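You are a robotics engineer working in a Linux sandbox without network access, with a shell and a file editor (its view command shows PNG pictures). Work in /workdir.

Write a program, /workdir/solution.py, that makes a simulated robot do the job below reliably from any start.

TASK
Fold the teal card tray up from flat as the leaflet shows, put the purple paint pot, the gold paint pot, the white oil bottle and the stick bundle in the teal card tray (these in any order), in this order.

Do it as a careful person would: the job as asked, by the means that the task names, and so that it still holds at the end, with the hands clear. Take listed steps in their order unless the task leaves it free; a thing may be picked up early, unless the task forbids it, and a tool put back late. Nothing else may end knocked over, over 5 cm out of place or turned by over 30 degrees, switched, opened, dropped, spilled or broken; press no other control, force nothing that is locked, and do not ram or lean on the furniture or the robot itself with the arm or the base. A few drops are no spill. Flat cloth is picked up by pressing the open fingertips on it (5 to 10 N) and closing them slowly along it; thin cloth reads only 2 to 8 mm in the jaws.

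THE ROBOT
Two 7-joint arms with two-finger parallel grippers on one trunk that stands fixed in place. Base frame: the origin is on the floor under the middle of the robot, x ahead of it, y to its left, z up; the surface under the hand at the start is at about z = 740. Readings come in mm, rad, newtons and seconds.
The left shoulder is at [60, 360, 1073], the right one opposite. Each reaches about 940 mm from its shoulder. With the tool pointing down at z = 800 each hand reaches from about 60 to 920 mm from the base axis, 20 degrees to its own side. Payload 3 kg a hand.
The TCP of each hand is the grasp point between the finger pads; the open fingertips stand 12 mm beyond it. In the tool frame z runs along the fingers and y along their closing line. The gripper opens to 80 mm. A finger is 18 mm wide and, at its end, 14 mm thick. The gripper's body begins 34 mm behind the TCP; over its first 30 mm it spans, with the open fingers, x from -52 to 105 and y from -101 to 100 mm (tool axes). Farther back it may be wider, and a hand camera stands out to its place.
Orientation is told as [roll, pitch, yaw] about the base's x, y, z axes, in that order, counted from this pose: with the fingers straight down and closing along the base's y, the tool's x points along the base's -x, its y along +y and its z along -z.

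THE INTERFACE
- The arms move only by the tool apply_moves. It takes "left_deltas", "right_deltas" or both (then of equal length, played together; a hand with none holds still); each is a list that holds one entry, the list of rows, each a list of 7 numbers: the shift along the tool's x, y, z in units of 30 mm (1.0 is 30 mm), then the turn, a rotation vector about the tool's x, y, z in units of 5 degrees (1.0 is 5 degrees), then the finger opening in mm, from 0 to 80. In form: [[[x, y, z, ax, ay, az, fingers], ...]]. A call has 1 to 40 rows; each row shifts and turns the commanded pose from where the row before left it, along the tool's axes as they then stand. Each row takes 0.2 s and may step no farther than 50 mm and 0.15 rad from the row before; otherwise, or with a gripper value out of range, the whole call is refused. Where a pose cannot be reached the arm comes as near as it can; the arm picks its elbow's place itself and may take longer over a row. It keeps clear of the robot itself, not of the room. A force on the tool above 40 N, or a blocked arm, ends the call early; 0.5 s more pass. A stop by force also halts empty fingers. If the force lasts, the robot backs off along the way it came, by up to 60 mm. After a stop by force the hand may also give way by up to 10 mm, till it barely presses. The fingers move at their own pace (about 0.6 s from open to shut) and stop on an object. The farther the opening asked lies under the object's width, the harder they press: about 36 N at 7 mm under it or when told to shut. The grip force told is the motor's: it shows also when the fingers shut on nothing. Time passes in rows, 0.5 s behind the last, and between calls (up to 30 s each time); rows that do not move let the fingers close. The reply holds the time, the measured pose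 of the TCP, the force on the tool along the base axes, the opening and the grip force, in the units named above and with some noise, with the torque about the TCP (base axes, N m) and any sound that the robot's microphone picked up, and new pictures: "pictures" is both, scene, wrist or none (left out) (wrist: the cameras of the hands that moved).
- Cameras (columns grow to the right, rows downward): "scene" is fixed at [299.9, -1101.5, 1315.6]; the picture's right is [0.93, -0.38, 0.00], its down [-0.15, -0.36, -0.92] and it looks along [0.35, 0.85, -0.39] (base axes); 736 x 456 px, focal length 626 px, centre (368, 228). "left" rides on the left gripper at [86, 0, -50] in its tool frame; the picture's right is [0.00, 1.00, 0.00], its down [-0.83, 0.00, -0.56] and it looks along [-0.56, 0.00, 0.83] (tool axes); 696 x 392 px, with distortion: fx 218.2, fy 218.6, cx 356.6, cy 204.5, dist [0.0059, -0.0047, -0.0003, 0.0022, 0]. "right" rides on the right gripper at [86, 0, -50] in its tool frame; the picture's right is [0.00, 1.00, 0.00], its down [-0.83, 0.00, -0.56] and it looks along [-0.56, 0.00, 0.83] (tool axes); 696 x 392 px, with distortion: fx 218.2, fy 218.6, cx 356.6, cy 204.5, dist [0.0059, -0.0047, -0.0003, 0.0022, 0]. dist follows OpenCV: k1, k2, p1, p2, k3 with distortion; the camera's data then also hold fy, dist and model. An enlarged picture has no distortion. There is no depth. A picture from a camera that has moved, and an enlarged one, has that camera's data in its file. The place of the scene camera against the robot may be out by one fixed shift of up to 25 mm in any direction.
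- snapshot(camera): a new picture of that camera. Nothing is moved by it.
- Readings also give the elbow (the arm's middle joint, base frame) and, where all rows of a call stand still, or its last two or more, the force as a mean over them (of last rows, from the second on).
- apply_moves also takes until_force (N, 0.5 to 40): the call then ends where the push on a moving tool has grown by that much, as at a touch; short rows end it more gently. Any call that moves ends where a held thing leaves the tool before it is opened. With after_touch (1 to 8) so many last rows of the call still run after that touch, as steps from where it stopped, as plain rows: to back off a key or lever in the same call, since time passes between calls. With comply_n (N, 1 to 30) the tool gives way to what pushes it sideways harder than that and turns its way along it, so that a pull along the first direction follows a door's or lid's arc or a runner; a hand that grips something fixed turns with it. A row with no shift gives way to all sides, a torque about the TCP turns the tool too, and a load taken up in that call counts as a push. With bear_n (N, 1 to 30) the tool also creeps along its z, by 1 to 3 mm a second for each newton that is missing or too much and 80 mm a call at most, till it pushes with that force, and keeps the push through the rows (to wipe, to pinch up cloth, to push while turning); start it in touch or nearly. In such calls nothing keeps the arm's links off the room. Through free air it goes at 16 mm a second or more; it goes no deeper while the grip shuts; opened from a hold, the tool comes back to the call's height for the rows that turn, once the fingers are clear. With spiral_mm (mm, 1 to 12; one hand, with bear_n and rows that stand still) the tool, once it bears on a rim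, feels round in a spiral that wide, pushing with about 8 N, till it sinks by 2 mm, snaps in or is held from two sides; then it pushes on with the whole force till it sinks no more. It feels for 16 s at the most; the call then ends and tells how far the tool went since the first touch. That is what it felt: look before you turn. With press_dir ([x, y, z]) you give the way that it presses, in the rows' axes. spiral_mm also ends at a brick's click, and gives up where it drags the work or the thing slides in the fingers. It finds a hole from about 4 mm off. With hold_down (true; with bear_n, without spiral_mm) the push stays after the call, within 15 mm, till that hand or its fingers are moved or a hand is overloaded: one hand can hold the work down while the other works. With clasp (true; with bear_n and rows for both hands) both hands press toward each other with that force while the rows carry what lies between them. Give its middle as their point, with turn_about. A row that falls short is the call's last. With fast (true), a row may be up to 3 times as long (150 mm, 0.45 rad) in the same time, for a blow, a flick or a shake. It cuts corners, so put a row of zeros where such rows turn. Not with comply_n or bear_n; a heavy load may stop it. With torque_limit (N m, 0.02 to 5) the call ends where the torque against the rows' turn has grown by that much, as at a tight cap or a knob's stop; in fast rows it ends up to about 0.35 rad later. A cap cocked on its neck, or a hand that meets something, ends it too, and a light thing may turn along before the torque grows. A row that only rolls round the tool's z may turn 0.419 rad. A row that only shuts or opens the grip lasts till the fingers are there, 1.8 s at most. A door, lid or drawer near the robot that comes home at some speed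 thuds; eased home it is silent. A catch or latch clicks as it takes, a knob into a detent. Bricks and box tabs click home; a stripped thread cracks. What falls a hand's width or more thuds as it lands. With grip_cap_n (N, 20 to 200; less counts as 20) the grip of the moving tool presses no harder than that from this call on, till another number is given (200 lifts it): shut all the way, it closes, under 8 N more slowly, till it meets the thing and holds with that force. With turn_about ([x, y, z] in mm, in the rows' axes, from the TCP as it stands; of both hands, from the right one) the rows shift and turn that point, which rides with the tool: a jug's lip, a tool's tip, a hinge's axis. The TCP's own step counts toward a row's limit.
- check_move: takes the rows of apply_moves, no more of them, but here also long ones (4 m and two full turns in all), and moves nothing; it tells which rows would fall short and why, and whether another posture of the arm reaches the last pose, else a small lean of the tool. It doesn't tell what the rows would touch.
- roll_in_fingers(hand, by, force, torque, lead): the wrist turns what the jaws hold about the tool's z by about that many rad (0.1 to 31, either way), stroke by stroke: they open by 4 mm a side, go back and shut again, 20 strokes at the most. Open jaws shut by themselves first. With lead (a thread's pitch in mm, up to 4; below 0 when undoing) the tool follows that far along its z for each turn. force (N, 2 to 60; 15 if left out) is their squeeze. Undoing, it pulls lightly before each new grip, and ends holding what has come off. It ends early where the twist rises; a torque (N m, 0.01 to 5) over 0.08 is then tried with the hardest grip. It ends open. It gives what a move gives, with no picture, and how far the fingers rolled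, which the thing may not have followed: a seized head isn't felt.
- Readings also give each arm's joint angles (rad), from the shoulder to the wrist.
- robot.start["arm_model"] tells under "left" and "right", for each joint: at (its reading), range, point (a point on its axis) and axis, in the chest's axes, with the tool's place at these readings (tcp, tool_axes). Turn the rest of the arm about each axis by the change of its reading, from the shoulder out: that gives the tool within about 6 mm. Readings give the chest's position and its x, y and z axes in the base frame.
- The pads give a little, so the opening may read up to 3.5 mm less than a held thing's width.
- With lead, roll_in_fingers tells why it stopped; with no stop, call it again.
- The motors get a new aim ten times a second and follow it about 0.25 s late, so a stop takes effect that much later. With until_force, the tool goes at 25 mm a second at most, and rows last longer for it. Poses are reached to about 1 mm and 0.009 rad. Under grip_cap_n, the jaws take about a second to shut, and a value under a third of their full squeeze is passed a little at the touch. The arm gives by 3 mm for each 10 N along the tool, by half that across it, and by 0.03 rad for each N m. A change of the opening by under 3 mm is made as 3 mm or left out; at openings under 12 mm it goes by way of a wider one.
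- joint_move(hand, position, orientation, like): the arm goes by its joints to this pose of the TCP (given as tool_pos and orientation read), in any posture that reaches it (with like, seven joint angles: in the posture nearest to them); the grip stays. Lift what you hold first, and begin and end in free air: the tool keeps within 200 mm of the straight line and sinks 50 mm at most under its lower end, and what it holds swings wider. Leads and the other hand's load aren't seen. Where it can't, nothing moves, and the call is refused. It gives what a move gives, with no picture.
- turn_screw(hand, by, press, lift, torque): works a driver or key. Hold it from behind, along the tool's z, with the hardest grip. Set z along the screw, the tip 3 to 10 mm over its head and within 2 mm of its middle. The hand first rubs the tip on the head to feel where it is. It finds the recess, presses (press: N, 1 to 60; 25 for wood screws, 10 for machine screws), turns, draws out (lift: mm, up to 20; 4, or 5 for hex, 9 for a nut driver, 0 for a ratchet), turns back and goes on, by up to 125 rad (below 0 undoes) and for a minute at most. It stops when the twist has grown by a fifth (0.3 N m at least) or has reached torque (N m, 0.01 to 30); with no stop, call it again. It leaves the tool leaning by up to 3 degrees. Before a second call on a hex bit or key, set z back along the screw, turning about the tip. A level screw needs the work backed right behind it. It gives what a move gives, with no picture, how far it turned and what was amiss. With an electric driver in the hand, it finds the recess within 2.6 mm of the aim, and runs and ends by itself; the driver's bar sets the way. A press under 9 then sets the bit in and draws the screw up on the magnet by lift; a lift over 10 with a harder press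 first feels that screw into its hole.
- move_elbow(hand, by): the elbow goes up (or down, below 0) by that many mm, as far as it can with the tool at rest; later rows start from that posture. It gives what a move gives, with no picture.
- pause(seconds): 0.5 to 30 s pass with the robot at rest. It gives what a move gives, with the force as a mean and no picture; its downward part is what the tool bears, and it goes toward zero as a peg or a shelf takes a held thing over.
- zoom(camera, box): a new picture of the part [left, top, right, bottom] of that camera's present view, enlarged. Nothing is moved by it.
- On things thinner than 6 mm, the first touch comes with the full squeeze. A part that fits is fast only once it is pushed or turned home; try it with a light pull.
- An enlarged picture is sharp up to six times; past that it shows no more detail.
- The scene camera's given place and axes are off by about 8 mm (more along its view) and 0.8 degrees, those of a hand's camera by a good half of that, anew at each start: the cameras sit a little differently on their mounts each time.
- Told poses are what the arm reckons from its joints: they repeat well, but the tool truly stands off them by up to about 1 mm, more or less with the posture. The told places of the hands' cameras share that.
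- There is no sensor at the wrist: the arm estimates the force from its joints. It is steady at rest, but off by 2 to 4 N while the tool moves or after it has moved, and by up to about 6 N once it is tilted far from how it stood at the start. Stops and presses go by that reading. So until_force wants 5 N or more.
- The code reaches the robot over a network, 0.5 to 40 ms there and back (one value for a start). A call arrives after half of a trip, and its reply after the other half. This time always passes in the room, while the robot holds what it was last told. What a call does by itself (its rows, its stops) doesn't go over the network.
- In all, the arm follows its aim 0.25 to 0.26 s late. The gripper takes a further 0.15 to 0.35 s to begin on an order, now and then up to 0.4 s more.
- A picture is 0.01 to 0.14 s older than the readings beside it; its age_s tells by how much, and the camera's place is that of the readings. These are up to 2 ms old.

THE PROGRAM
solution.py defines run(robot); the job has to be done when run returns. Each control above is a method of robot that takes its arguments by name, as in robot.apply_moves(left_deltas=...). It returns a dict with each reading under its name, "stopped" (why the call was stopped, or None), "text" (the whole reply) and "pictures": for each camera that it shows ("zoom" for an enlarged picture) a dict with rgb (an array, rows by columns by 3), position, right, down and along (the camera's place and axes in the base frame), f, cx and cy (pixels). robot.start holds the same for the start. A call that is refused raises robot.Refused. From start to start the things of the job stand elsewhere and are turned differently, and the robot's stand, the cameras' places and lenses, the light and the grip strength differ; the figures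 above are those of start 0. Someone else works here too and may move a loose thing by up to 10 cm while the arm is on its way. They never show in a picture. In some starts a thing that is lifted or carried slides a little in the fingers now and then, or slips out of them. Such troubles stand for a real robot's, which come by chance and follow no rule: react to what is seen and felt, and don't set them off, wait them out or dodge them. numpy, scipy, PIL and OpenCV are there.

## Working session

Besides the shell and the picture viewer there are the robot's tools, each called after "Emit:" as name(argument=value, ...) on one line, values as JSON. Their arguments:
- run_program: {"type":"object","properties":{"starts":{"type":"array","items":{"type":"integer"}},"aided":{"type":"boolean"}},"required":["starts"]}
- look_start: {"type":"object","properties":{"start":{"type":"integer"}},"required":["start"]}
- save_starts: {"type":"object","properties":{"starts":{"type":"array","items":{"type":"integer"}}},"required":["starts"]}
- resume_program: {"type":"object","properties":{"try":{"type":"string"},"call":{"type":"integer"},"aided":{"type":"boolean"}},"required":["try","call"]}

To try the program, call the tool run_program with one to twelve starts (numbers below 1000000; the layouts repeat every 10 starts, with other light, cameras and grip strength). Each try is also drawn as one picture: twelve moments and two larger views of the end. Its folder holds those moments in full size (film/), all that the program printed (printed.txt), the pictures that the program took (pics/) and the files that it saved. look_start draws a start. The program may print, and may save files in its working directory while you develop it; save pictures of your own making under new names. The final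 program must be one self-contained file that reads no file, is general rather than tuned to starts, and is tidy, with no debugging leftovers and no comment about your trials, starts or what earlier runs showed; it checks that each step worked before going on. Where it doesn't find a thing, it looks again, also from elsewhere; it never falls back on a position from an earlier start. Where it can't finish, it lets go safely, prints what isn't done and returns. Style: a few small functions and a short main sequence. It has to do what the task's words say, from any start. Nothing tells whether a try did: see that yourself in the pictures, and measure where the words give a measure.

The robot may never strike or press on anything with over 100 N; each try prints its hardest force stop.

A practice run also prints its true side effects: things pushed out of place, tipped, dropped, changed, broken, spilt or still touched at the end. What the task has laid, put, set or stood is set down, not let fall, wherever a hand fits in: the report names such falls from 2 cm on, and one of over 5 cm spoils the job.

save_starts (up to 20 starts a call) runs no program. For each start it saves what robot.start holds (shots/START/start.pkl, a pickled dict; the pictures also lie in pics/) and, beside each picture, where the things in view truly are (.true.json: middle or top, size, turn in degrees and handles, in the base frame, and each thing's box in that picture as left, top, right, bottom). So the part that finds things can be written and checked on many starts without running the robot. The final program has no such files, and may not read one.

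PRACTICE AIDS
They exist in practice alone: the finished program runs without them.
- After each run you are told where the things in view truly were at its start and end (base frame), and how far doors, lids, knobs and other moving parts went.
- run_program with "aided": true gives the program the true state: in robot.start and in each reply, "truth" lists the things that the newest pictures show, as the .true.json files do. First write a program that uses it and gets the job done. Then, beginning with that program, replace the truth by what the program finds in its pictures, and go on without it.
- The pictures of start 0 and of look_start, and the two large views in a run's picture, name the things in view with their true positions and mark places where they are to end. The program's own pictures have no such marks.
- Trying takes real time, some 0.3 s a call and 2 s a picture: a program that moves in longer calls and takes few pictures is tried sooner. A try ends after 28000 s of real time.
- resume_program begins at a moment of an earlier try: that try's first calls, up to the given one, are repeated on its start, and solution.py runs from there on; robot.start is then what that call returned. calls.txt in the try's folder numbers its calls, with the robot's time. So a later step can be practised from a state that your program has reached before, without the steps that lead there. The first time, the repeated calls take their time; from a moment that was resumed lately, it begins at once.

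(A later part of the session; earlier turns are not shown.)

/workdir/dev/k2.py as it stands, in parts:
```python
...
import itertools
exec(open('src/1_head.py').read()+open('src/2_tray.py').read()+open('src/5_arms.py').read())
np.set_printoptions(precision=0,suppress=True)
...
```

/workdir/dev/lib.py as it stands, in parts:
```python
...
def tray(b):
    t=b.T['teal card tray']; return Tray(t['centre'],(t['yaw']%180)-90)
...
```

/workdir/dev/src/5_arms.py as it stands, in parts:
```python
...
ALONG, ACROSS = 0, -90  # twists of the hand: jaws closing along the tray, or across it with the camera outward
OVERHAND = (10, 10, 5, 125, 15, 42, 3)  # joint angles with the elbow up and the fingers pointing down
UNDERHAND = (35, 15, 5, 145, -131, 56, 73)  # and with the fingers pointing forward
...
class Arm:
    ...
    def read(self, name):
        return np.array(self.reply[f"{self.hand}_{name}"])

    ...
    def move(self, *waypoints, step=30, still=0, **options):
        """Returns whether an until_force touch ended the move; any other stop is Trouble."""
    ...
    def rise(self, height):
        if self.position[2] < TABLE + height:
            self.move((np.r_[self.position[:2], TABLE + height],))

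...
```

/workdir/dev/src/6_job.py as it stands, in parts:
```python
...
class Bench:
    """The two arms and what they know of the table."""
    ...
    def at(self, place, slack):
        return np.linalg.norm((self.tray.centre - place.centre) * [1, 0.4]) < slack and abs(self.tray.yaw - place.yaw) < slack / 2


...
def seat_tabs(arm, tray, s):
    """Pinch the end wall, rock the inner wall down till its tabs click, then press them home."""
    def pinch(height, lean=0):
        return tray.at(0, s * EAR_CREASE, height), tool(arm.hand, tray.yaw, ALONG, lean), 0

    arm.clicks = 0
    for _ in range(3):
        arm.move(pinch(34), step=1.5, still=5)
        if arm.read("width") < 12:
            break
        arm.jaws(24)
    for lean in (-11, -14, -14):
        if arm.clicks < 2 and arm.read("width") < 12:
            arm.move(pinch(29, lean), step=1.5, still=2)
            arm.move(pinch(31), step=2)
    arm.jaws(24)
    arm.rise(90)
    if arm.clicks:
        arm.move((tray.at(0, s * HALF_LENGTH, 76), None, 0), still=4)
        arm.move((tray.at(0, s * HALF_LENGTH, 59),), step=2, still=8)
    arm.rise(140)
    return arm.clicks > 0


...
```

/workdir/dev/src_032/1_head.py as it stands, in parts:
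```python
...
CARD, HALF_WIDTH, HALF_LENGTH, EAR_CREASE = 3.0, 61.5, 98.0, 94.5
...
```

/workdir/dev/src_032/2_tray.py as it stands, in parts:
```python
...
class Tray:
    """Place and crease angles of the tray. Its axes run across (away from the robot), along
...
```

```bash
cd /workdir; dev/pr 033_start1003 | head -50 | cut -c1-170; grep -n "seat_tabs" runs/033_start1003/joints.txt | cut -c1-110; awk '$2>455 && $2<500' runs/033_start1003/calls.txt | cut -c1-100 | head -30; head -3 runs/033_start1003/calls.txt | cut -c1-200
```

```text
t5 [767.3   5.8   2.3] -4 -3 -5 -2 -4 -1 -2 -2 -2 2 fit 0.014 err [1.3 1.8 1.3]  true 0 0 0 0 0 0 0 0 0 0 el 345 -346
cal [-8.5  2.3 -4.6 -0.  -0.5  0.7  1.9 -2.2 -0.  -0.1 -0.1  0.3] station [584.  -31.5   0.6] err [0.3 0.1 1.1]  true 0 0 0 0 0 0 0 0 0 0
t59 [619.5 -29.6  -0.6] 0 -1 0 0 0 0 0 0 0 0 fit 0.002 err [ 1.5 -2.6  0.4]  true 0 0 0 0 0 0 0 0 0 0 el 346 -362
t79 [581.6 -29.9   0.6] 2 2 0 0 0 0 0 0 0 0 fit 0.002 err [-1.4 -1.9  0.6]  true 0 0 0 0 0 0 0 0 0 0 el 363 -341
t124 [586.7 -29.5   1.2] 81 0 0 0 0 0 0 0 0 0 fit 0.004 err [ 0.7 -0.5  0.2]  true 82 1 -1 -1 0 1 0 0 0 0 el 325 -340
t157 [582.2 -33.2   1.3] 3 81 0 0 0 0 0 0 0 0 fit 0.002 err [-0.8 -1.2  0.3]  true 1 82 1 0 -1 -1 0 0 0 0 el 354 -340
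t203 [587.8 -33.8   2. ] 80 84 0 0 0 0 0 0 0 0 fit 0.005 err [1.8 0.2 1. ]  true 82 82 -1 -1 -1 -1 0 0 0 0 el 325 -340
t249 [584.5 -31.6   1.3] 81 83 0 90 0 0 0 0 0 0 fit 0.005 err [ 0.5 -0.6  0.3]  true 82 82 -1 92 -1 -1 0 0 0 0 el 325 -339
t294 [584.2 -32.8   1.4] 81 84 0 90 0 92 0 0 0 0 fit 0.006 err [1.2 0.2 0.4]  true 82 83 -1 92 -1 93 0 0 0 0 el 326 -339
t340 [584.5 -31.    0.9] 83 83 92 90 0 92 0 0 0 0 fit 0.004 err [ 0.5 -0.   0.9]  true 83 82 93 91 -1 93 0 0 0 0 el 325 -339
t386 [584.6 -31.7   1.1] 82 83 92 90 93 92 0 0 0 0 fit 0.004 err [ 0.6 -0.7  0.1]  true 82 83 93 91 93 93 0 0 0 0 el 326 -339
t435 [584.6 -30.    1.3] 82 83 92 90 93 92 0 45 0 8 fit 0.006 err [ 0.6 -1.   0.3]  true 83 82 93 91 93 93 1 48 0 0 el 326 -339
   t467  heard: click, click
   t478  left hand out of reach, approached as far as the arm can: row 3 (row 3: the arm would meet the other arm; short by 7.0 mm and 0.0 rad)
close an end wall: the left hand stopped: out of reach
   t480  left hand out of reach, approached as far as the arm can: row 1 (row 1: the arm would meet the other arm; short by 10.0 mm and 0.0 rad)
t492 [584.9 -32.6   1.1] 87 91 92 90 93 92 0 88 0 180 fit 0.003 err [ 0.9 -0.6  0.1]  true 88 90 93 90 93 90 0 90 0 179 el 326 -339
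t543 [585.1 -30.4   1. ] 89 91 92 90 93 92 42 88 4 180 fit 0.003 err [ 1.1 -0.4  0. ]  true 90 90 93 90 93 90 43 90 0 179 el 326 -339
   t576  heard: click, click
t598 [585.5 -31.8   1. ] 89 92 92 90 93 92 89 88 180 180 fit 0.002 err [ 1.5 -0.8  1. ]  true 90 90 90 90 90 90 90 90 179 179 el 325 -339
t623 [645.  -31.8   1.2] 89 91 92 90 93 92 89 88 180 180 fit 0.002 err [ 1.  -0.8  0.2]  true 90 90 90 90 90 90 90 90 179 179 el 355 -339
   seen [('stic', ([ 801.8, -351.4,  748.6]), 0.86), ('whit', ([ 668.8, -373.5,  749. ]), 0.75), ('purp', ([683.1, 314.5, 747.1]), 0.89), ('gold', ([789.7, 284.8, 748.2])
   close stick bundle (([ 802.6, -353.7,  747.9]), 9, 0.91) 0 5 0
   true [800.0, -353.0, 759.0] 8.0 0 [749.0, 770.0]
   watch [646.  -30.1   1.3] 0.038 0.017 16.6
   t664 stopped in row 15 (right hand): touch 
   down -0.7999999999999545 [0.3 0.9 1.5] 16.6
t676 [644.8 -31.9   1.3] 89 91 92 90 93 92 89 88 180 180 fit 0.001 err [ 0.8 -0.9  0.3]  true 90 90 90 90 90 90 90 90 179 179 el 356 -359
   seen [('stic', ([ 6. , -4.7,  8. ]), 0.9), ('whit', ([ 668.8, -373.8,  749. ]), 0.76), ('purp', ([682.7, 313.8, 749. ]), 0.89), ('gold', ([789.1, 284.1, 749. ]), 0.87)
   close purple paint pot (([683.6, 315.3, 749. ]), 15, 0.92) 0 0 0
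   true [684.0, 316.0, 771.0] -106.0 0 [749.0, 793.0]
   watch [642.3 -31.6   1.6] 0.015 0.002 46.0
   t717 stopped in row 15 (left hand): touch 
   down 0.5 [-3.5 -1.6  2.6] 46.0
t727 [644.8 -31.8   1.3] 89 91 92 90 93 92 89 88 180 180 fit 0.001 err [ 0.8 -0.8  0.3]  true 90 90 90 90 90 90 90 90 179 179 el 356 -358
   seen [('stic', ([ 6.9, -4.3,  7.8]), 0.9), ('purp', ([-27.6, -39.2,   2.3]), 0.91), ('whit', ([ 668.5, -373.7,  749. ]), 0.75), ('gold', ([789.1, 284.5, 749. ]), 0.87)
   close gold paint pot (([789.4, 285.2, 748.4]), 27, 0.92) 0 0 0
   true [790.0, 285.0, 771.0] -106.0 0 [749.0, 793.0]
   watch [644.  -32.4   1.2] 0.003 0.001 46.0
   t767 stopped in row 16 (left hand): touch 
   down -1.3999999999999773 [-2.1  0.6  0.7] 46.0
t778 [644.8 -31.7   1.3] 89 91 92 90 93 92 89 88 180 180 fit 0.001 err [ 0.8 -0.7  0.3]  true 90 90 90 90 90 90 90 90 179 179 el 356 -358
   seen [('stic', ([ 6.5, -4.6,  9. ]), 0.9), ('purp', ([-27.9, -39.3,   5.5]), 0.91), ('gold', ([-29.5,  34.2,   6.3]), 0.9), ('whit', ([ 668.7, -373.1,  749. ]), 0.75)]
   close white oil bottle (([ 667.6, -372.6,  749. ]), 1, 0.79) 0 0 0
   true [666.0, -372.0, 781.0] -82.0 0 [749.0, 813.0]
   watch [646.  -32.9   1.2] 0.022 0.009 29.4
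   t819 stopped in row 15 (right hand): touch 
   down 0.7000000000000455 [0.  1.3 1.8] 29.4
t829 [644.8 -32.    1.3] 89 92 92 90 93 92 89 88 180 180 fit 0.001 err [ 0.8 -1.   0.3]  true 90 90 90 90 90 90 90 90 179 179 el 358 -363
   seen [('stic', ([ 6.9, -4.4,  7.9]), 0.9), ('purp', ([-27.9, -39.1,   3. ]), 0.91), ('gold', ([-29.5,  35.6,   3.5]), 0.9), ('whit', ([38.9, -0.6,  2.7]), 0.79)]
162:464.1 seat_tabs<roll_end l [583  62 774] [ 29  36   0 114   0  28  29] [ 282  234 1277]
163:466.6 seat_tabs<roll_end l [584  62 773] [ 37  38  -6 109  -6  37  38] [ 273  209 1268]
164:468.4 seat_tabs<roll_end l [583  63 772] [ 30  37   0 114   0  28  30] [ 282  232 1276]
165:470.3 jaws<seat_tabs l [583  63 771] [ 29  37   0 114   0  28  29] [ 283  233 1275]
166:471.2 rise<seat_tabs l [582  63 829] [ 29  29   0 116   0  34  29] [ 258  248 1307]
167:472.7 seat_tabs<roll_end l [582  66 815] [ 29  31   0 116   0  32  29] [ 263  246 1301]
168:476.6 seat_tabs<roll_end l [583  65 808] [ 29  32   0 115   0  31  29] [ 268  244 1295]
169:477.8 rise<seat_tabs l [582  66 872] [ 29  24   0 116   0  38  29] [ 239  260 1327]
206:573.5 seat_tabs<roll_end r [ 585 -126  774] [ 26  33  -2 120   3  26  20] [ 280 -253 1290]
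207:576.1 seat_tabs<roll_end r [ 585 -125  773] [ 36  35 -10 116  -4  32  30] [ 270 -223 1283]
208:577.8 seat_tabs<roll_end r [ 585 -126  772] [ 27  33  -2 120   2  25  21] [ 280 -252 1289]
209:579.5 jaws<seat_tabs r [ 585 -126  770] [ 27  34  -2 120   2  25  21] [ 280 -250 1288]
210:580.4 rise<seat_tabs r [ 584 -125  829] [ 27  26  -3 121   2  32  21] [ 252 -266 1319]
211:581.9 seat_tabs<roll_end r [ 584 -129  815] [ 26  28  -3 121   2  30  21] [ 258 -264 1313]
212:585.8 seat_tabs<roll_end r [ 585 -128  808] [ 26  29  -2 121   2  29  20] [ 264 -262 1309]
213:587.0 rise<seat_tabs r [ 585 -129  879] [ 27  20  -3 122   1  37  21] [ 228 -279 1340]
193 455.5 s apply_moves
194 461.8 s apply_moves
195 464.1 s apply_moves
196 466.6 s apply_moves
197 468.4 s apply_moves
198 470.3 s apply_moves
199 471.2 s apply_moves
200 472.7 s apply_moves
201 476.6 s apply_moves
202 477.8 s apply_moves
203 479.7 s apply_moves
204 480.4 s apply_moves
205 482.3 s apply_moves
206 483.8 s apply_moves
207 484.7 s apply_moves
208 486.9 s joint_move
209 488.6 s apply_moves
210 489.3 s apply_moves
211 490.8 s joint_move
212 492.5 s apply_moves
213 492.5 s snapshot
214 492.6 s snapshot
215 498.3 s joint_move
216 499.8 s apply_moves
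1 1.6 s joint_move
2 2.5 s apply_moves
3 4.3 s joint_move
```

View /workdir/runs/033_start1003/film.png

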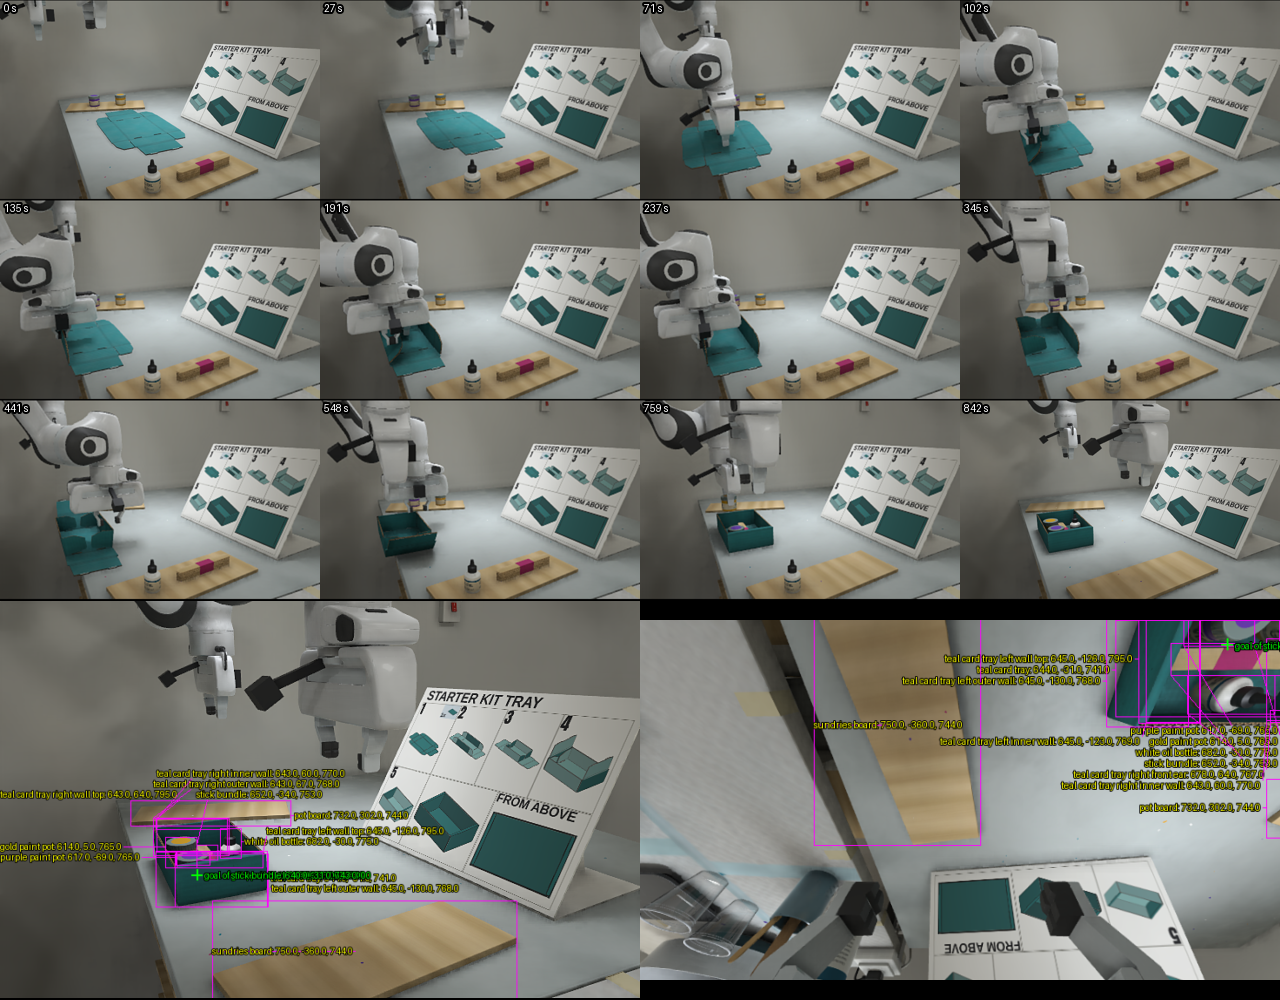

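```bash
cd /workdir; grep "stand_by<survey\|swing" runs/033_start1003/joints.txt | grep -v "^.* swing<stand_by" | sed -n '1,200p' | awk '{print}' | cut -c1-110 | sed -n '1,4p;9,34p'; grep -c . runs/033_start1003/joints.txt; for s in 0 1 4; do dev/pr 033_start100$s | grep -v "^t[0-9]\|seen\|close \|true\|watch\|down\|touch\|^cal" | cut -c1-150; done
```

```text
1.6 stand_by<survey r [ 679 -184  955] [ -3  23  17 107  10  47   5] [ 258 -346 1333]
4.3 stand_by<survey l [680 185 955] [ -2  23  16 107  10  47   5] [ 257  345 1332]
54.0 stand_by<survey r [ 725 -180  954] [ 0 30 15 95  8 52  7] [ 290 -341 1304]
58.0 stand_by<survey l [726 189 955] [-1 30 15 95  9 52  5] [ 288  346 1305]
123.3 stand_by<survey l [541 155 954] [ 18   3   2 134  22  38   2] [ 154  325 1383]
152.8 stand_by<survey l [543 152 955] [ 17   3   3 134  22  38   3] [ 156  325 1383]
155.9 stand_by<survey r [ 544 -217  955] [ 12   1   0 136  22  40  -3] [ 147 -339 1386]
164.2 swing<push_wall r [ 443 -156  940] [  29   -8    8  162 -133   49   71] [  82 -333 1398]
198.6 stand_by<survey r [ 541 -218  955] [  9   0   4 137  22  40  -3] [ 144 -340 1387]
202.1 stand_by<survey l [542 152 955] [ 17   3   3 134  22  38   3] [ 156  325 1383]
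243.7 stand_by<survey l [544 153 954] [ 16   3   4 133  22  38   3] [ 158  325 1383]
247.4 stand_by<survey r [ 543 -216  955] [ 14   1  -1 136  22  40  -3] [ 146 -339 1386]
289.4 stand_by<survey l [544 153 954] [ 14   3   5 134  22  38   3] [ 158  326 1382]
293.0 stand_by<survey r [ 544 -217  955] [ 14   1   0 136  22  40  -3] [ 146 -339 1387]
334.8 stand_by<survey l [544 153 954] [ 15   3   4 134  22  38   3] [ 158  325 1382]
338.5 stand_by<survey r [ 544 -216  955] [ 13   1   0 136  22  40  -3] [ 148 -338 1386]
380.8 stand_by<survey l [543 153 954] [ 15   3   5 134  22  38   3] [ 158  326 1382]
384.8 stand_by<survey r [ 543 -217  955] [ 12   1   0 136  22  40  -3] [ 147 -339 1387]
392.8 swing<raise_end l [492 117 939] [  28    0   10  151 -129   50   67] [ 128  306 1387]
430.4 stand_by<survey l [544 153 955] [ 13   4   6 133  21  38   3] [ 158  325 1382]
433.8 stand_by<survey r [ 543 -216  955] [ 11   1   2 136  22  40  -3] [ 147 -339 1387]
486.9 stand_by<survey r [ 544 -217  955] [ 13   1   0 136  22  40  -3] [ 146 -338 1387]
490.8 stand_by<survey l [543 153 954] [ 16   3   3 134  22  38   3] [ 157  324 1383]
499.8 swing<raise_end r [ 495 -181  940] [  20   -4    8  156 -142   46   73] [ 111 -326 1394]
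537.8 stand_by<survey r [ 544 -216  955] [ 11   1   1 136  22  40  -3] [ 147 -339 1386]
541.4 stand_by<survey l [544 154 954] [ 14   3   6 134  22  38   3] [ 158  325 1383]
592.3 stand_by<survey r [ 544 -215  955] [ 15   1  -1 136  22  40  -3] [ 147 -339 1386]
596.7 stand_by<survey l [544 153 955] [ 15   3   5 133  22  39   3] [ 158  325 1383]
617.5 stand_by<survey l [604 156 955] [ 12  12   5 122  19  42   3] [ 202  321 1363]
621.3 stand_by<survey r [ 603 -216  955] [  6  10   5 125  19  43  -2] [ 193 -337 1370]
338
   t467  heard: click, click
   t569  heard: click, click
   t472  heard: click, click
   t577  heard: click, click
   t468  heard: click, click
   t479  left hand out of reach, approached as far as the arm can: row 3 (row 3: the arm would meet the other arm; short by 18.0 mm and 0.0 rad)
   t482  left hand out of reach, approached as far as the arm can: row 1 (row 1: the arm would meet the other arm; short by 10.0 mm and 0.0 rad)
   t580  heard: click, click
```

```bash
cd /workdir/dev; python3 - <<'E'
p='src/5_arms.py'; s=open(p).read()
s=s.replace("OVERHAND = (10, 10, 5, 125, 15, 42, 3)","OVERHAND = (0, 10, 20, 125, 15, 42, 3)")
open(p,'w').write(s)
p='src/6_job.py'; s=open(p).read()
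s=s.replace('''step=2, still=8)
    arm.rise(140)
''','''step=2, still=8)
    arm.move((tray.at(0, s * HALF_LENGTH, 90),), (tray.at(0, s * 170, 140),))
''')
open(p,'w').write(s)
E
cat > p1.py <<'E'
def run(robot):
    np.set_printoptions(precision=1,suppress=True,linewidth=200)
    b=Bench(robot); arm=b.arms['left']; arm.opening=0.; tray=Tray([584,-31.5],0.6); s=1
    def show(tag):
        d={}
        for c in ('scene','left'):
            r=robot.snapshot(camera=c)
            d.update({t['name'][15:]:(t['now'],t['centre']) for t in r.get('truth') or [] if 'now' in t and ('top' in t['name'] or 'inner' in t['name'] or 'outer' in t['name']) and t['now']>20})
        print(tag,arm.read('tool_pos'),arm.read('ft_force'),d)
    show('before')
    for along,h,dw in ((98,59,0),(98,59,20),(84,61,0),(84,61,20),(84,58,30)):
        arm.move((tray.at(0,along,76),),still=1)
        arm.move((tray.at(0,along,h),),step=2,still=8)
        if dw: robot.pause(seconds=dw)
        show(f'press {along} {h} {dw}')
        arm.move((tray.at(0,along,90),),still=3); show('  up')
        robot.pause(seconds=10); show('  later')
E
./mk2 p1.py
```

```text
(no output)
```

Emit:
resume_program(try="runs/033_start1003", call=200, aided=true)

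```text
start 1003: the program ran to its end; ended at 628 s after 55 calls; force stops 0; side effects: kit tray front is still touched; picture: runs/034_start1003/film.png
truly, at the start (base frame, mm): teal card tray middle [766.0, 4.0, 741.0], turned -89.0 degrees; purple paint pot middle [684.0, 316.0, 771.0], turned -106.0 degrees; teal card tray inside top [770.0, 4.0, 743.0], turned -89.0 degrees; gold paint pot middle [790.0, 285.0, 771.0], turned -106.0 degrees; white oil bottle middle [666.0, -372.0, 781.0], turned -82.0 degrees; stick bundle middle [800.0, -353.0, 759.0], turned 8.0 degrees; teal card tray left front ear middle [676.0, 124.0, 741.0], turned to 0.0 degrees (shut 90.0, open 0.0); sundries board middle [750.0, -360.0, 744.0], turned -82.0 degrees; teal card tray front wall middle [678.0, 2.0, 741.0], turned to 0.0 degrees (shut 90.0, open 0.0); teal card tray right front ear middle [682.0, -120.0, 741.0], turned to 0.0 degrees (shut 90.0, open 0.0); teal card tray right inner wall middle [771.0, -180.0, 741.0], turned to 0.0 degrees (shut 90.0, open 0.0); teal card tray right wall top middle [770.0, -151.0, 741.0], turned to 0.0 degrees (shut 90.0, open 0.0); teal card tray left wall top middle [762.0, 159.0, 741.0], turned to 0.0 degrees (shut 90.0, open 0.0); teal card tray left outer wall middle [763.0, 129.0, 741.0], turned to 0.0 degrees (shut 90.0, open 0.0); teal card tray left inner wall middle [762.0, 188.0, 741.0], turned to 0.0 degrees (shut 90.0, open 0.0); teal card tray right outer wall middle [769.0, -121.0, 741.0], turned to 0.0 degrees (shut 90.0, open 0.0)
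truly, at the end (base frame, mm): teal card tray middle [584.0, -32.0, 742.0], turned 91.0 degrees; purple paint pot middle [684.0, 316.0, 771.0], turned -106.0 degrees; teal card tray inside top [580.0, -32.0, 743.0], turned 91.0 degrees; gold paint pot middle [790.0, 285.0, 771.0], turned -106.0 degrees; white oil bottle middle [666.0, -372.0, 781.0], turned -82.0 degrees; stick bundle middle [800.0, -353.0, 759.0], turned 8.0 degrees; teal card tray left front ear middle [619.0, -125.0, 767.0], turned to 92.7 degrees (shut 90.0, open 0.0); teal card tray right wall top middle [583.0, 64.0, 795.0], turned to 86.6 degrees (shut 90.0, open 0.0); teal card tray right inner wall middle [583.0, 60.0, 769.0], turned to 92.6 degrees (shut 90.0, open 0.0); teal card tray right outer wall middle [582.0, 67.0, 768.0], turned to 89.5 degrees (shut 90.0, open 0.0); teal card tray right front ear middle [617.0, 64.0, 767.0], turned to 89.5 degrees (shut 90.0, open 0.0); teal card tray right back ear middle [547.0, 63.0, 768.0], turned to 89.5 degrees (shut 90.0, open 0.0); teal card tray front wall middle [645.0, -31.0, 768.0], turned to 89.9 degrees (shut 90.0, open 0.0); teal card tray left outer wall middle [585.0, -157.0, 742.0], turned to 0.5 degrees (shut 90.0, open 0.0); teal card tray left back ear middle [550.0, -126.0, 768.0], turned to 92.7 degrees (shut 90.0, open 0.0); teal card tray left wall top middle [586.0, -187.0, 742.0], turned to 0.0 degrees (shut 90.0, open 0.0)
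truly, parts that move: teal card tray left front ear turns from 90 (shut) to 0 (open) degrees: 0 at the start, -9.1 to 156.9 on the way, 92.7 at the end; teal card tray front wall turns from 90 (shut) to 0 (open) degrees: 0 at the start, 0 to 139 on the way, 89.9 at the end; teal card tray right front ear turns from 90 (shut) to 0 (open) degrees: 0 at the start, -9.1 to 157.1 on the way, 89.5 at the end; teal card tray right inner wall turns from 90 (shut) to 0 (open) degrees: 0 at the start, 0 to 110.3 on the way, 92.6 at the end; teal card tray right wall top turns from 90 (shut) to 0 (open) degrees: 0 at the start, 0 to 98.6 on the way, 86.6 at the end; teal card tray left wall top turns from 90 (shut) to 0 (open) degrees: 0 at the start, 0 to 0 on the way, 0 at the end; teal card tray left outer wall turns from 90 (shut) to 0 (open) degrees: 0 at the start, 0 to 2.5 on the way, 0.5 at the end; teal card tray left inner wall turns from 90 (shut) to 0 (open) degrees: 0 at the start, 0 to 0 on the way, -0 at the end
2.9] {'right wall top': (79.7, [583.0, 63.0, 795.0]), 'right inner wall': (99.4, [583.0, 60.0, 770.0]), 'right outer wall': (89.5, [583.0, 67.0, 768.0])}
press 98 59 20 [583.7  65.5 808.1] [-7.8 -1.  22.1] {'right wall top': (79.7, [583.0, 63.0, 795.0]), 'right inner wall': (99.4, [583.0, 59.0, 770.0]), 'right outer wall': (90.5, [583.0, 66.0, 768.0])}
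  up [583.8  66.2 829.4] [-4.2 -1.5  1.9] {'right wall top': (79.7, [583.0, 64.0, 795.0]), 'right inner wall': (99.4, [583.0, 60.0, 770.0]), 'right outer wall': (89.5, [582.0, 67.0, 768.0])}
  later [583.8  66.2 829.4] [-4.2 -1.5  1.9] {'right wall top': (79.7, [583.0, 64.0, 795.0]), 'right inner wall': (99.4, [583.0, 60.0, 770.0]), 'right outer wall': (89.5, [582.0, 67.0, 768.0])}
press 84 61 0 [583.8  51.5 806.8] [-5.8 -0.4 15.9] {'right wall top': (83.4, [583.0, 63.0, 795.0]), 'right inner wall': (95.8, [583.0, 59.0, 769.0]), 'right outer wall': (90.5, [583.0, 66.0, 768.0])}
  up [583.3  52.3 829.2] [-2.  -0.4  1.4] {'right wall top': (83.4, [583.0, 63.0, 795.0]), 'right inner wall': (95.8, [583.0, 60.0, 769.0]), 'right outer wall': (89.5, [583.0, 67.0, 768.0])}
  later [583.3  52.3 829.2] [-2.  -0.4  1.4] {'right wall top': (83.4, [583.0, 63.0, 795.0]), 'right inner wall': (95.8, [583.0, 60.0, 769.0]), 'right outer wall': (89.5, [583.0, 67.0, 768.0])}
press 84 61 20 [583.8  51.6 806.8] [-7.7  0.2 13.4] {'right wall top': (84.2, [583.0, 63.0, 795.0]), 'right inner wall': (95.0, [583.0, 59.0, 769.0]), 'right outer wall': (90.5, [583.0, 66.0, 768.0])}
  up [583.3  52.4 829.4] [-2.1 -0.2 -0.3] {'right wall top': (84.2, [582.0, 64.0, 795.0]), 'right inner wall': (95.0, [583.0, 60.0, 769.0]), 'right outer wall': (89.5, [582.0, 67.0, 768.0])}
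  later [583.3  52.4 829.4] [-2.1 -0.2 -0.3] {'right wall top': (84.2, [583.0, 64.0, 795.0]), 'right inner wall': (95.0, [583.0, 60.0, 769.0]), 'right outer wall': (89.5, [582.0, 67.0, 768.0])}
press 84 58 30 [583.8  51.1 807.4] [-10.3   2.6  20.9] {'right wall top': (86.6, [584.0, 62.0, 795.0]), 'right inner wall': (92.6, [584.0, 59.0, 769.0]), 'right outer wall': (90.5, [584.0, 66.0, 768.0])}
  up [583.1  52.5 828.9] [-1.5 -1.7  0.1] {'right wall top': (86.6, [583.0, 64.0, 795.0]), 'right inner wall': (92.6, [583.0, 60.0, 769.0]), 'right outer wall': (89.5, [583.0, 67.0, 768.0])}
  later [583.1  52.5 828.9] [-1.5 -1.7  0.1] {'right wall top': (86.6, [583.0, 64.0, 795.0]), 'right inner wall': (92.6, [583.0, 60.0, 769.0]), 'right outer wall': (89.5, [582.0, 67.0, 768.0])}
```

```bash
cd /workdir/dev; sed -i 's/for along,h,dw in .*/for along,h,dw in ((80,60,0),(80,58,0),(78,58,0),(82,57,0)):/; s/        robot.pause(seconds=10); show(.  later.)/    print("\\n"*2500)/; s/(t\[.now.\],t\[.centre.\])/t["now"]/' p1.py; tail -8 p1.py; ./mk2 p1.py
```

```text
    show('before')
    for along,h,dw in ((80,60,0),(80,58,0),(78,58,0),(82,57,0)):
        arm.move((tray.at(0,along,76),),still=1)
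        arm.move((tray.at(0,along,h),),step=2,still=8)
        if dw: robot.pause(seconds=dw)
        show(f'press {along} {h} {dw}')
        arm.move((tray.at(0,along,90),),still=3); show('  up')
    print("\n"*2500)
```

Emit:
resume_program(try="runs/033_start1003", call=200, aided=true)

```text
start 1003: the program ran to its end; ended at 498 s after 30 calls; force stops 0; side effects: kit tray front is still touched; picture: runs/035_start1003/film.png
truly, at the start (base frame, mm): teal card tray middle [766.0, 4.0, 741.0], turned -89.0 degrees; purple paint pot middle [684.0, 316.0, 771.0], turned -106.0 degrees; teal card tray inside top [770.0, 4.0, 743.0], turned -89.0 degrees; gold paint pot middle [790.0, 285.0, 771.0], turned -106.0 degrees; white oil bottle middle [666.0, -372.0, 781.0], turned -82.0 degrees; stick bundle middle [800.0, -353.0, 759.0], turned 8.0 degrees; teal card tray left front ear middle [676.0, 124.0, 741.0], turned to 0.0 degrees (shut 90.0, open 0.0); sundries board middle [750.0, -360.0, 744.0], turned -82.0 degrees; teal card tray front wall middle [678.0, 2.0, 741.0], turned to 0.0 degrees (shut 90.0, open 0.0); teal card tray right front ear middle [682.0, -120.0, 741.0], turned to 0.0 degrees (shut 90.0, open 0.0); teal card tray right inner wall middle [771.0, -180.0, 741.0], turned to 0.0 degrees (shut 90.0, open 0.0); teal card tray right wall top middle [770.0, -151.0, 741.0], turned to 0.0 degrees (shut 90.0, open 0.0); teal card tray left wall top middle [762.0, 159.0, 741.0], turned to 0.0 degrees (shut 90.0, open 0.0); teal card tray left outer wall middle [763.0, 129.0, 741.0], turned to 0.0 degrees (shut 90.0, open 0.0); teal card tray left inner wall middle [762.0, 188.0, 741.0], turned to 0.0 degrees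 (shut 90.0, open 0.0); teal card tray right outer wall middle [769.0, -121.0, 741.0], turned to 0.0 degrees (shut 90.0, open 0.0)
truly, at the end (base frame, mm): teal card tray middle [584.0, -32.0, 742.0], turned 91.0 degrees; purple paint pot middle [684.0, 316.0, 771.0], turned -106.0 degrees; teal card tray inside top [580.0, -32.0, 743.0], turned 91.0 degrees; gold paint pot middle [790.0, 285.0, 771.0], turned -106.0 degrees; white oil bottle middle [666.0, -372.0, 781.0], turned -82.0 degrees; stick bundle middle [800.0, -353.0, 759.0], turned 8.0 degrees; teal card tray left front ear middle [619.0, -125.0, 767.0], turned to 92.8 degrees (shut 90.0, open 0.0); teal card tray right wall top middle [582.0, 64.0, 794.0], turned to 92.6 degrees (shut 90.0, open 0.0); teal card tray right inner wall middle [583.0, 60.0, 768.0], turned to 86.6 degrees (shut 90.0, open 0.0); teal card tray right outer wall middle [582.0, 67.0, 768.0], turned to 89.5 degrees (shut 90.0, open 0.0); teal card tray front wall middle [645.0, -31.0, 768.0], turned to 89.9 degrees (shut 90.0, open 0.0); teal card tray right front ear middle [617.0, 64.0, 767.0], turned to 89.5 degrees (shut 90.0, open 0.0); teal card tray right back ear middle [547.0, 63.0, 768.0], turned to 89.5 degrees (shut 90.0, open 0.0); teal card tray left outer wall middle [585.0, -157.0, 742.0], turned to 0.5 degrees (shut 90.0, open 0.0); teal card tray left back ear middle [550.0, -126.0, 768.0], turned to 92.7 degrees (shut 90.0, open 0.0); teal card tray left wall top middle [586.0, -187.0, 742.0], turned to 0.0 degrees (shut 90.0, open 0.0)
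truly, parts that move: teal card tray left front ear turns from 90 (shut) to 0 (open) degrees: 0 at the start, 0 to 92.8 on the way, 92.8 at the end; teal card tray front wall turns from 90 (shut) to 0 (open) degrees: 0 at the start, 0 to 89.9 on the way, 89.9 at the end; teal card tray right front ear turns from 90 (shut) to 0 (open) degrees: 0 at the start, 0 to 90.1 on the way, 89.5 at the end; teal card tray right inner wall turns from 90 (shut) to 0 (open) degrees: 0 at the start, 0 to 99.5 on the way, 86.6 at the end; teal card tray right wall top turns from 90 (shut) to 0 (open) degrees: 0 at the start, 0 to 93.8 on the way, 92.6 at the end; teal card tray left wall top turns from 90 (shut) to 0 (open) degrees: 0 at the start, 0 to 0 on the way, 0 at the end; teal card tray left outer wall turns from 90 (shut) to 0 (open) degrees: 0 at the start, 0 to 0.5 on the way, 0.5 at the end; teal card tray left inner wall turns from 90 (shut) to 0 (open) degrees: 0 at the start, 0 to 0 on the way, 0 at the end
```

```bash
cd /workdir/dev; ./pr
```

```text
before [582.8  66.6 816.1] [-2.6 -0.6  1.8] {'right wall top': 79.6, 'right inner wall': 99.5, 'right outer wall': 89.5}
press 80 60 0 [583.7  46.8 805.4] [-5.2 -3.3 12.1] {'right wall top': 85.2, 'right inner wall': 94.0, 'right outer wall': 89.5}
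  up [583.2  48.5 829.7] [-2.4 -1.   0.9] {'right wall top': 85.2, 'right inner wall': 94.0, 'right outer wall': 89.5}
press 80 58 0 [583.7  47.  806.7] [-6.7  0.5 19.4] {'right wall top': 93.8, 'right inner wall': 86.7, 'right outer wall': 90.5}
  up [583.4  48.5 829.9] [-3.2 -1.3  0.2] {'right wall top': 92.5, 'right inner wall': 86.7, 'right outer wall': 89.5}
press 78 58 0 [584.   45.4 804.7] [-4.1 -0.5 15.6] {'right wall top': 92.7, 'right inner wall': 86.7, 'right outer wall': 90.5}
  up [583.6  46.2 830. ] [-1.9 -0.1  1. ] {'right wall top': 92.6, 'right inner wall': 86.6, 'right outer wall': 89.5}
press 82 57 0 [584.   49.2 806.8] [-8.4  1.4 21.5] {'right wall top': 92.6, 'right inner wall': 86.6, 'right outer wall': 90.5}
  up [583.3  49.6 829.9] [-2.4 -1.6  0.3] {'right wall top': 92.6, 'right inner wall': 86.6, 'right outer wall': 89.5}
```

```bash
cd /workdir/dev; python3 - <<'E'
p='src/6_job.py'; s=open(p).read()
old=s[s.index("    if arm.clicks:\n"):s.index("    return arm.clicks > 0")]
new='''    press = s * (HALF_LENGTH - 17.5)  # the outer finger then bears on the inner wall alone
    if arm.clicks:
        arm.move((tray.at(0, press, 76), None, 0), still=4)
        arm.move((tray.at(0, press, 57.5),), step=2, still=8)
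    arm.move((tray.at(0, press, 90),), (tray.at(0, s * 170, 140),))
'''
s=s.replace(old,new)
open(p,'w').write(s)
p='dbg.py'; s=open(p).read()
s=s.replace("1700","2600")
open(p,'w').write(s)
E
./mk2 dbg.py; cat > sm <<'E'
#!/bin/bash
# summary of the odd lines of the newest run
n=${1:-$(ls /workdir/runs | sort -n | tail -1 | cut -d_ -f1)}
for d in /workdir/runs/${n}_*; do echo "== $(basename $d)"; grep -v "^$" $d/printed.txt | sed "s/array//g" | grep -v "^t[0-9]\|  seen\|  close \|  true\|  watch\|  down\|touch $\|^cal" | cut -c1-170; done
E
chmod +x sm
```

```text
(no output)
```

Emit:
run_program(starts=[1006,1007,1008], aided=true)

```text
start 1006: the program ran to its end; ended at 877 s after 459 calls; force stops 0; side effects: none; picture: runs/036_start1006/film.png
truly, at the start (base frame, mm): teal card tray middle [733.0, 10.0, 741.0], turned 76.0 degrees; purple paint pot middle [703.0, 328.0, 771.0], turned -102.0 degrees; teal card tray inside top [730.0, 11.0, 743.0], turned 76.0 degrees; gold paint pot middle [811.0, 306.0, 771.0], turned -102.0 degrees; white oil bottle middle [682.0, -324.0, 781.0], turned -91.0 degrees; stick bundle middle [817.0, -327.0, 759.0], turned -1.0 degrees; teal card tray left inner wall middle [689.0, -169.0, 741.0], turned to 0.0 degrees (shut 90.0, open 0.0); sundries board middle [767.0, -326.0, 744.0], turned -91.0 degrees; teal card tray left wall top middle [696.0, -140.0, 741.0], turned to 0.0 degrees (shut 90.0, open 0.0); teal card tray left back ear middle [620.0, -87.0, 741.0], turned to 0.0 degrees (shut 90.0, open 0.0); teal card tray left outer wall middle [703.0, -111.0, 741.0], turned to 0.0 degrees (shut 90.0, open 0.0); teal card tray right back ear middle [679.0, 150.0, 741.0], turned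 to 0.0 degrees (shut 90.0, open 0.0); teal card tray left front ear middle [788.0, -130.0, 741.0], turned to 0.0 degrees (shut 90.0, open 0.0); teal card tray back wall middle [648.0, 31.0, 741.0], turned to 0.0 degrees (shut 90.0, open 0.0); pot board middle [752.0, 318.0, 744.0], turned -102.0 degrees; teal card tray right wall top middle [771.0, 160.0, 741.0], turned to 0.0 degrees (shut 90.0, open 0.0)
truly, at the end (base frame, mm): teal card tray middle [644.0, -2.0, 741.0], turned -90.0 degrees; purple paint pot middle [614.0, -39.0, 765.0], turned -101.0 degrees; teal card tray inside top [648.0, -2.0, 743.0], turned -90.0 degrees; gold paint pot middle [613.0, 35.0, 765.0], turned -100.0 degrees; white oil bottle middle [682.0, -2.0, 775.0], turned -90.0 degrees; stick bundle middle [652.0, -4.0, 753.0], turned 91.0 degrees; pot board middle [752.0, 318.0, 744.0], turned -102.0 degrees; sundries board middle [767.0, -326.0, 744.0], turned -91.0 degrees; teal card tray right wall top middle [645.0, -97.0, 794.0], turned to 94.2 degrees (shut 90.0, open 0.0); teal card tray left wall top middle [644.0, 93.0, 794.0], turned to 92.9 degrees (shut 90.0, open 0.0); teal card tray right back ear middle [679.0, -97.0, 767.0], turned to 89.5 degrees (shut 90.0, open 0.0); teal card tray left back ear middle [678.0, 93.0, 767.0], turned to 89.5 degrees (shut 90.0, open 0.0); teal card tray right outer wall middle [645.0, -101.0, 768.0], turned to 89.5 degrees (shut 90.0, open 0.0); teal card tray left outer wall middle [644.0, 96.0, 768.0], turned to 89.5 degrees (shut 90.0, open 0.0); teal card tray right inner wall middle [645.0, -94.0, 768.0], turned to 85.0 degrees (shut 90.0, open 0.0); teal card tray left inner wall middle [644.0, 89.0, 768.0], turned to 86.3 degrees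 (shut 90.0, open 0.0)
truly, parts that move: teal card tray left inner wall turns from 90 (shut) to 0 (open) degrees: 0 at the start, 0 to 109.4 on the way, 86.3 at the end; teal card tray left wall top turns from 90 (shut) to 0 (open) degrees: 0 at the start, 0 to 98.6 on the way, 92.9 at the end; teal card tray left back ear turns from 90 (shut) to 0 (open) degrees: 0 at the start, -8.9 to 156.5 on the way, 89.5 at the end; teal card tray left outer wall turns from 90 (shut) to 0 (open) degrees: 0 at the start, 0 to 90.8 on the way, 89.5 at the end; teal card tray right back ear turns from 90 (shut) to 0 (open) degrees: 0 at the start, -8.9 to 156.6 on the way, 89.5 at the end; teal card tray left front ear turns from 90 (shut) to 0 (open) degrees: 0 at the start, -7.6 to 157.5 on the way, 89.5 at the end; teal card tray back wall turns from 90 (shut) to 0 (open) degrees: 0 at the start, 0 to 138.9 on the way, 90 at the end; teal card tray right wall top turns from 90 (shut) to 0 (open) degrees: 0 at the start, 0 to 99.3 on the way, 94.2 at the end

start 1007: the program ran to its end; ended at 832 s after 425 calls; force stops 0; side effects: none; picture: runs/036_start1007/film.png
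truly, at the start (base frame, mm): teal card tray middle [718.0, -61.0, 741.0], turned -93.0 degrees; purple paint pot middle [702.0, 305.0, 771.0], turned -99.0 degrees; teal card tray inside top [722.0, -61.0, 743.0], turned -93.0 degrees; gold paint pot middle [811.0, 288.0, 771.0], turned -99.0 degrees; white oil bottle middle [686.0, -358.0, 781.0], turned -81.0 degrees; stick bundle middle [819.0, -336.0, 759.0], turned 9.0 degrees; teal card tray right front ear middle [624.0, -178.0, 741.0], turned to 0.0 degrees (shut 90.0, open 0.0); teal card tray right inner wall middle [707.0, -245.0, 741.0], turned to 0.0 degrees (shut 90.0, open 0.0); teal card tray right wall top middle [709.0, -216.0, 741.0], turned to 0.0 degrees (shut 90.0, open 0.0); teal card tray right outer wall middle [711.0, -186.0, 741.0], turned to 0.0 degrees (shut 90.0, open 0.0); pot board middle [752.0, 297.0, 744.0], turned -99.0 degrees; teal card tray front wall middle [629.0, -56.0, 741.0], turned to 0.0 degrees (shut 90.0, open 0.0); teal card tray left inner wall middle [728.0, 123.0, 741.0], turned to 0.0 degrees (shut 90.0, open 0.0); teal card tray left front ear middle [638.0, 65.0, 741.0], turned to 0.0 degrees (shut 90.0, open 0.0); teal card tray left wall top middle [726.0, 93.0, 741.0], turned to 0.0 degrees (shut 90.0, open 0.0); sundries board middle [770.0, -344.0, 744.0], turned -81.0 degrees
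truly, at the end (base frame, mm): teal card tray middle [643.0, -21.0, 741.0], turned 90.0 degrees; purple paint pot middle [613.0, -60.0, 765.0], turned -99.0 degrees; teal card tray inside top [639.0, -22.0, 743.0], turned 90.0 degrees; gold paint pot middle [612.0, 16.0, 765.0], turned -99.0 degrees; white oil bottle middle [680.0, -20.0, 775.0], turned -80.0 degrees; stick bundle middle [650.0, -23.0, 753.0], turned 91.0 degrees; pot board middle [752.0, 297.0, 744.0], turned -99.0 degrees; sundries board middle [770.0, -344.0, 744.0], turned -81.0 degrees; teal card tray left wall top middle [644.0, -117.0, 794.0], turned to 94.0 degrees (shut 90.0, open 0.0); teal card tray left front ear middle [678.0, -117.0, 767.0], turned to 89.5 degrees (shut 90.0, open 0.0); teal card tray left outer wall middle [644.0, -120.0, 768.0], turned to 89.5 degrees (shut 90.0, open 0.0); teal card tray left inner wall middle [644.0, -113.0, 768.0], turned to 85.2 degrees (shut 90.0, open 0.0); teal card tray right wall top middle [643.0, 74.0, 794.0], turned to 93.1 degrees (shut 90.0, open 0.0); teal card tray right front ear middle [678.0, 74.0, 767.0], turned to 89.5 degrees (shut 90.0, open 0.0); teal card tray right outer wall middle [643.0, 77.0, 768.0], turned to 89.5 degrees (shut 90.0, open 0.0); teal card tray right inner wall middle [643.0, 70.0, 768.0], turned to 86.1 degrees (shut 90.0, open 0.0)
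truly, parts that move: teal card tray right front ear turns from 90 (shut) to 0 (open) degrees: 0 at the start, -10 to 154.9 on the way, 89.5 at the end; teal card tray right inner wall turns from 90 (shut) to 0 (open) degrees: 0 at the start, 0 to 109.4 on the way, 86.1 at the end; teal card tray right wall top turns from 90 (shut) to 0 (open) degrees: 0 at the start, 0 to 98.8 on the way, 93.1 at the end; teal card tray right outer wall turns from 90 (shut) to 0 (open) degrees: 0 at the start, 0 to 90.7 on the way, 89.5 at the end; teal card tray front wall turns from 90 (shut) to 0 (open) degrees: 0 at the start, 0 to 139.4 on the way, 90.1 at the end; teal card tray left inner wall turns from 90 (shut) to 0 (open) degrees: 0 at the start, 0 to 110.2 on the way, 85.2 at the end; teal card tray left front ear turns from 90 (shut) to 0 (open) degrees: 0 at the start, -10 to 155.2 on the way, 89.5 at the end; teal card tray left wall top turns from 90 (shut) to 0 (open) degrees: 0 at the start, 0 to 99.4 on the way, 94 at the end

start 1008: the program ran to its end; ended at 880 s after 457 calls; force stops 0; side effects: none; picture: runs/036_start1008/film.png
truly, at the start (base frame, mm): teal card tray middle [738.0, -124.0, 741.0], turned -90.0 degrees; purple paint pot middle [834.0, 317.0, 771.0], turned 90.0 degrees; teal card tray inside top [742.0, -124.0, 743.0], turned -90.0 degrees; gold paint pot middle [724.0, 317.0, 771.0], turned 90.0 degrees; white oil bottle middle [666.0, -402.0, 781.0], turned -89.0 degrees; stick bundle middle [801.0, -400.0, 759.0], turned 1.0 degrees; teal card tray right front ear middle [653.0, -246.0, 741.0], turned to 0.0 degrees (shut 90.0, open 0.0); teal card tray left front ear middle [651.0, -2.0, 741.0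], turned to 0.0 degrees (shut 90.0, open 0.0); teal card tray left inner wall middle [737.0, 61.0, 741.0], turned to 0.0 degrees (shut 90.0, open 0.0); teal card tray front wall middle [650.0, -124.0, 741.0], turned to 0.0 degrees (shut 90.0, open 0.0); teal card tray left wall top middle [737.0, 31.0, 741.0], turned to 0.0 degrees (shut 90.0, open 0.0); teal card tray left outer wall middle [737.0, 1.0, 741.0], turned to 0.0 degrees (shut 90.0, open 0.0); teal card tray right wall top middle [740.0, -278.0, 741.0], turned to 0.0 degrees (shut 90.0, open 0.0); teal card tray right outer wall middle [739.0, -249.0, 741.0], turned to 0.0 degrees (shut 90.0, open 0.0); teal card tray right inner wall middle [740.0, -308.0, 741.0], turned to 0.0 degrees (shut 90.0, open 0.0); pot board middle [784.0, 317.0, 744.0], turned 90.0 degrees
truly, at the end (base frame, mm): teal card tray middle [642.0, -40.0, 741.0], turned 90.0 degrees; purple paint pot middle [611.0, -78.0, 765.0], turned 90.0 degrees; teal card tray inside top [638.0, -40.0, 743.0], turned 90.0 degrees; gold paint pot middle [611.0, -4.0, 765.0], turned 90.0 degrees; white oil bottle middle [683.0, -40.0, 775.0], turned -89.0 degrees; stick bundle middle [651.0, -39.0, 753.0], turned 90.0 degrees; pot board middle [784.0, 317.0, 744.0], turned 90.0 degrees; sundries board middle [751.0, -401.0, 744.0], turned -89.0 degrees; teal card tray left wall top middle [643.0, -136.0, 794.0], turned to 92.5 degrees (shut 90.0, open 0.0); teal card tray left outer wall middle [643.0, -139.0, 768.0], turned to 89.5 degrees (shut 90.0, open 0.0); teal card tray left inner wall middle [643.0, -132.0, 768.0], turned to 86.7 degrees (shut 90.0, open 0.0); teal card tray right wall top middle [642.0, 55.0, 794.0], turned to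 93.5 degrees (shut 90.0, open 0.0); teal card tray right front ear middle [677.0, 55.0, 767.0], turned to 89.5 degrees (shut 90.0, open 0.0); teal card tray front wall middle [704.0, -40.0, 768.0], turned to 90.0 degrees (shut 90.0, open 0.0); teal card tray right outer wall middle [642.0, 58.0, 768.0], turned to 89.5 degrees (shut 90.0, open 0.0); teal card tray right inner wall middle [642.0, 51.0, 768.0], turned to 85.7 degrees (shut 90.0, open 0.0)
truly, parts that move: teal card tray right front ear turns from 90 (shut) to 0 (open) degrees: 0 at the start, -7.7 to 156.2 on the way, 89.5 at the end; teal card tray left front ear turns from 90 (shut) to 0 (open) degrees: 0 at the start, -7.7 to 154.8 on the way, 89.5 at the end; teal card tray left inner wall turns from 90 (shut) to 0 (open) degrees: 0 at the start, 0 to 110.8 on the way, 86.7 at the end; teal card tray front wall turns from 90 (shut) to 0 (open) degrees: 0 at the start, 0 to 138.3 on the way, 90 at the end; teal card tray left wall top turns from 90 (shut) to 0 (open) degrees: 0 at the start, 0 to 99.5 on the way, 92.5 at the end; teal card tray left outer wall turns from 90 (shut) to 0 (open) degrees: 0 at the start, 0 to 90.5 on the way, 89.5 at the end; teal card tray right wall top turns from 90 (shut) to 0 (open) degrees: 0 at the start, 0 to 99 on the way, 93.5 at the end; teal card tray right outer wall turns from 90 (shut) to 0 (open) degrees: 0 at the start, 0 to 90.8 on the way, 89.5 at the end
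```

```bash
cd /workdir/dev; ./sm
```

```text
== 036_start1006
   t467  heard: click, click
   t574  heard: click, click
gold paint pot: it is not in the fingers
== 036_start1007
   t465  heard: click, click
   t567  heard: click, click
== 036_start1008
   t466  heard: click, click
   t568  heard: click, click
gold paint pot: it is not in the fingers
```

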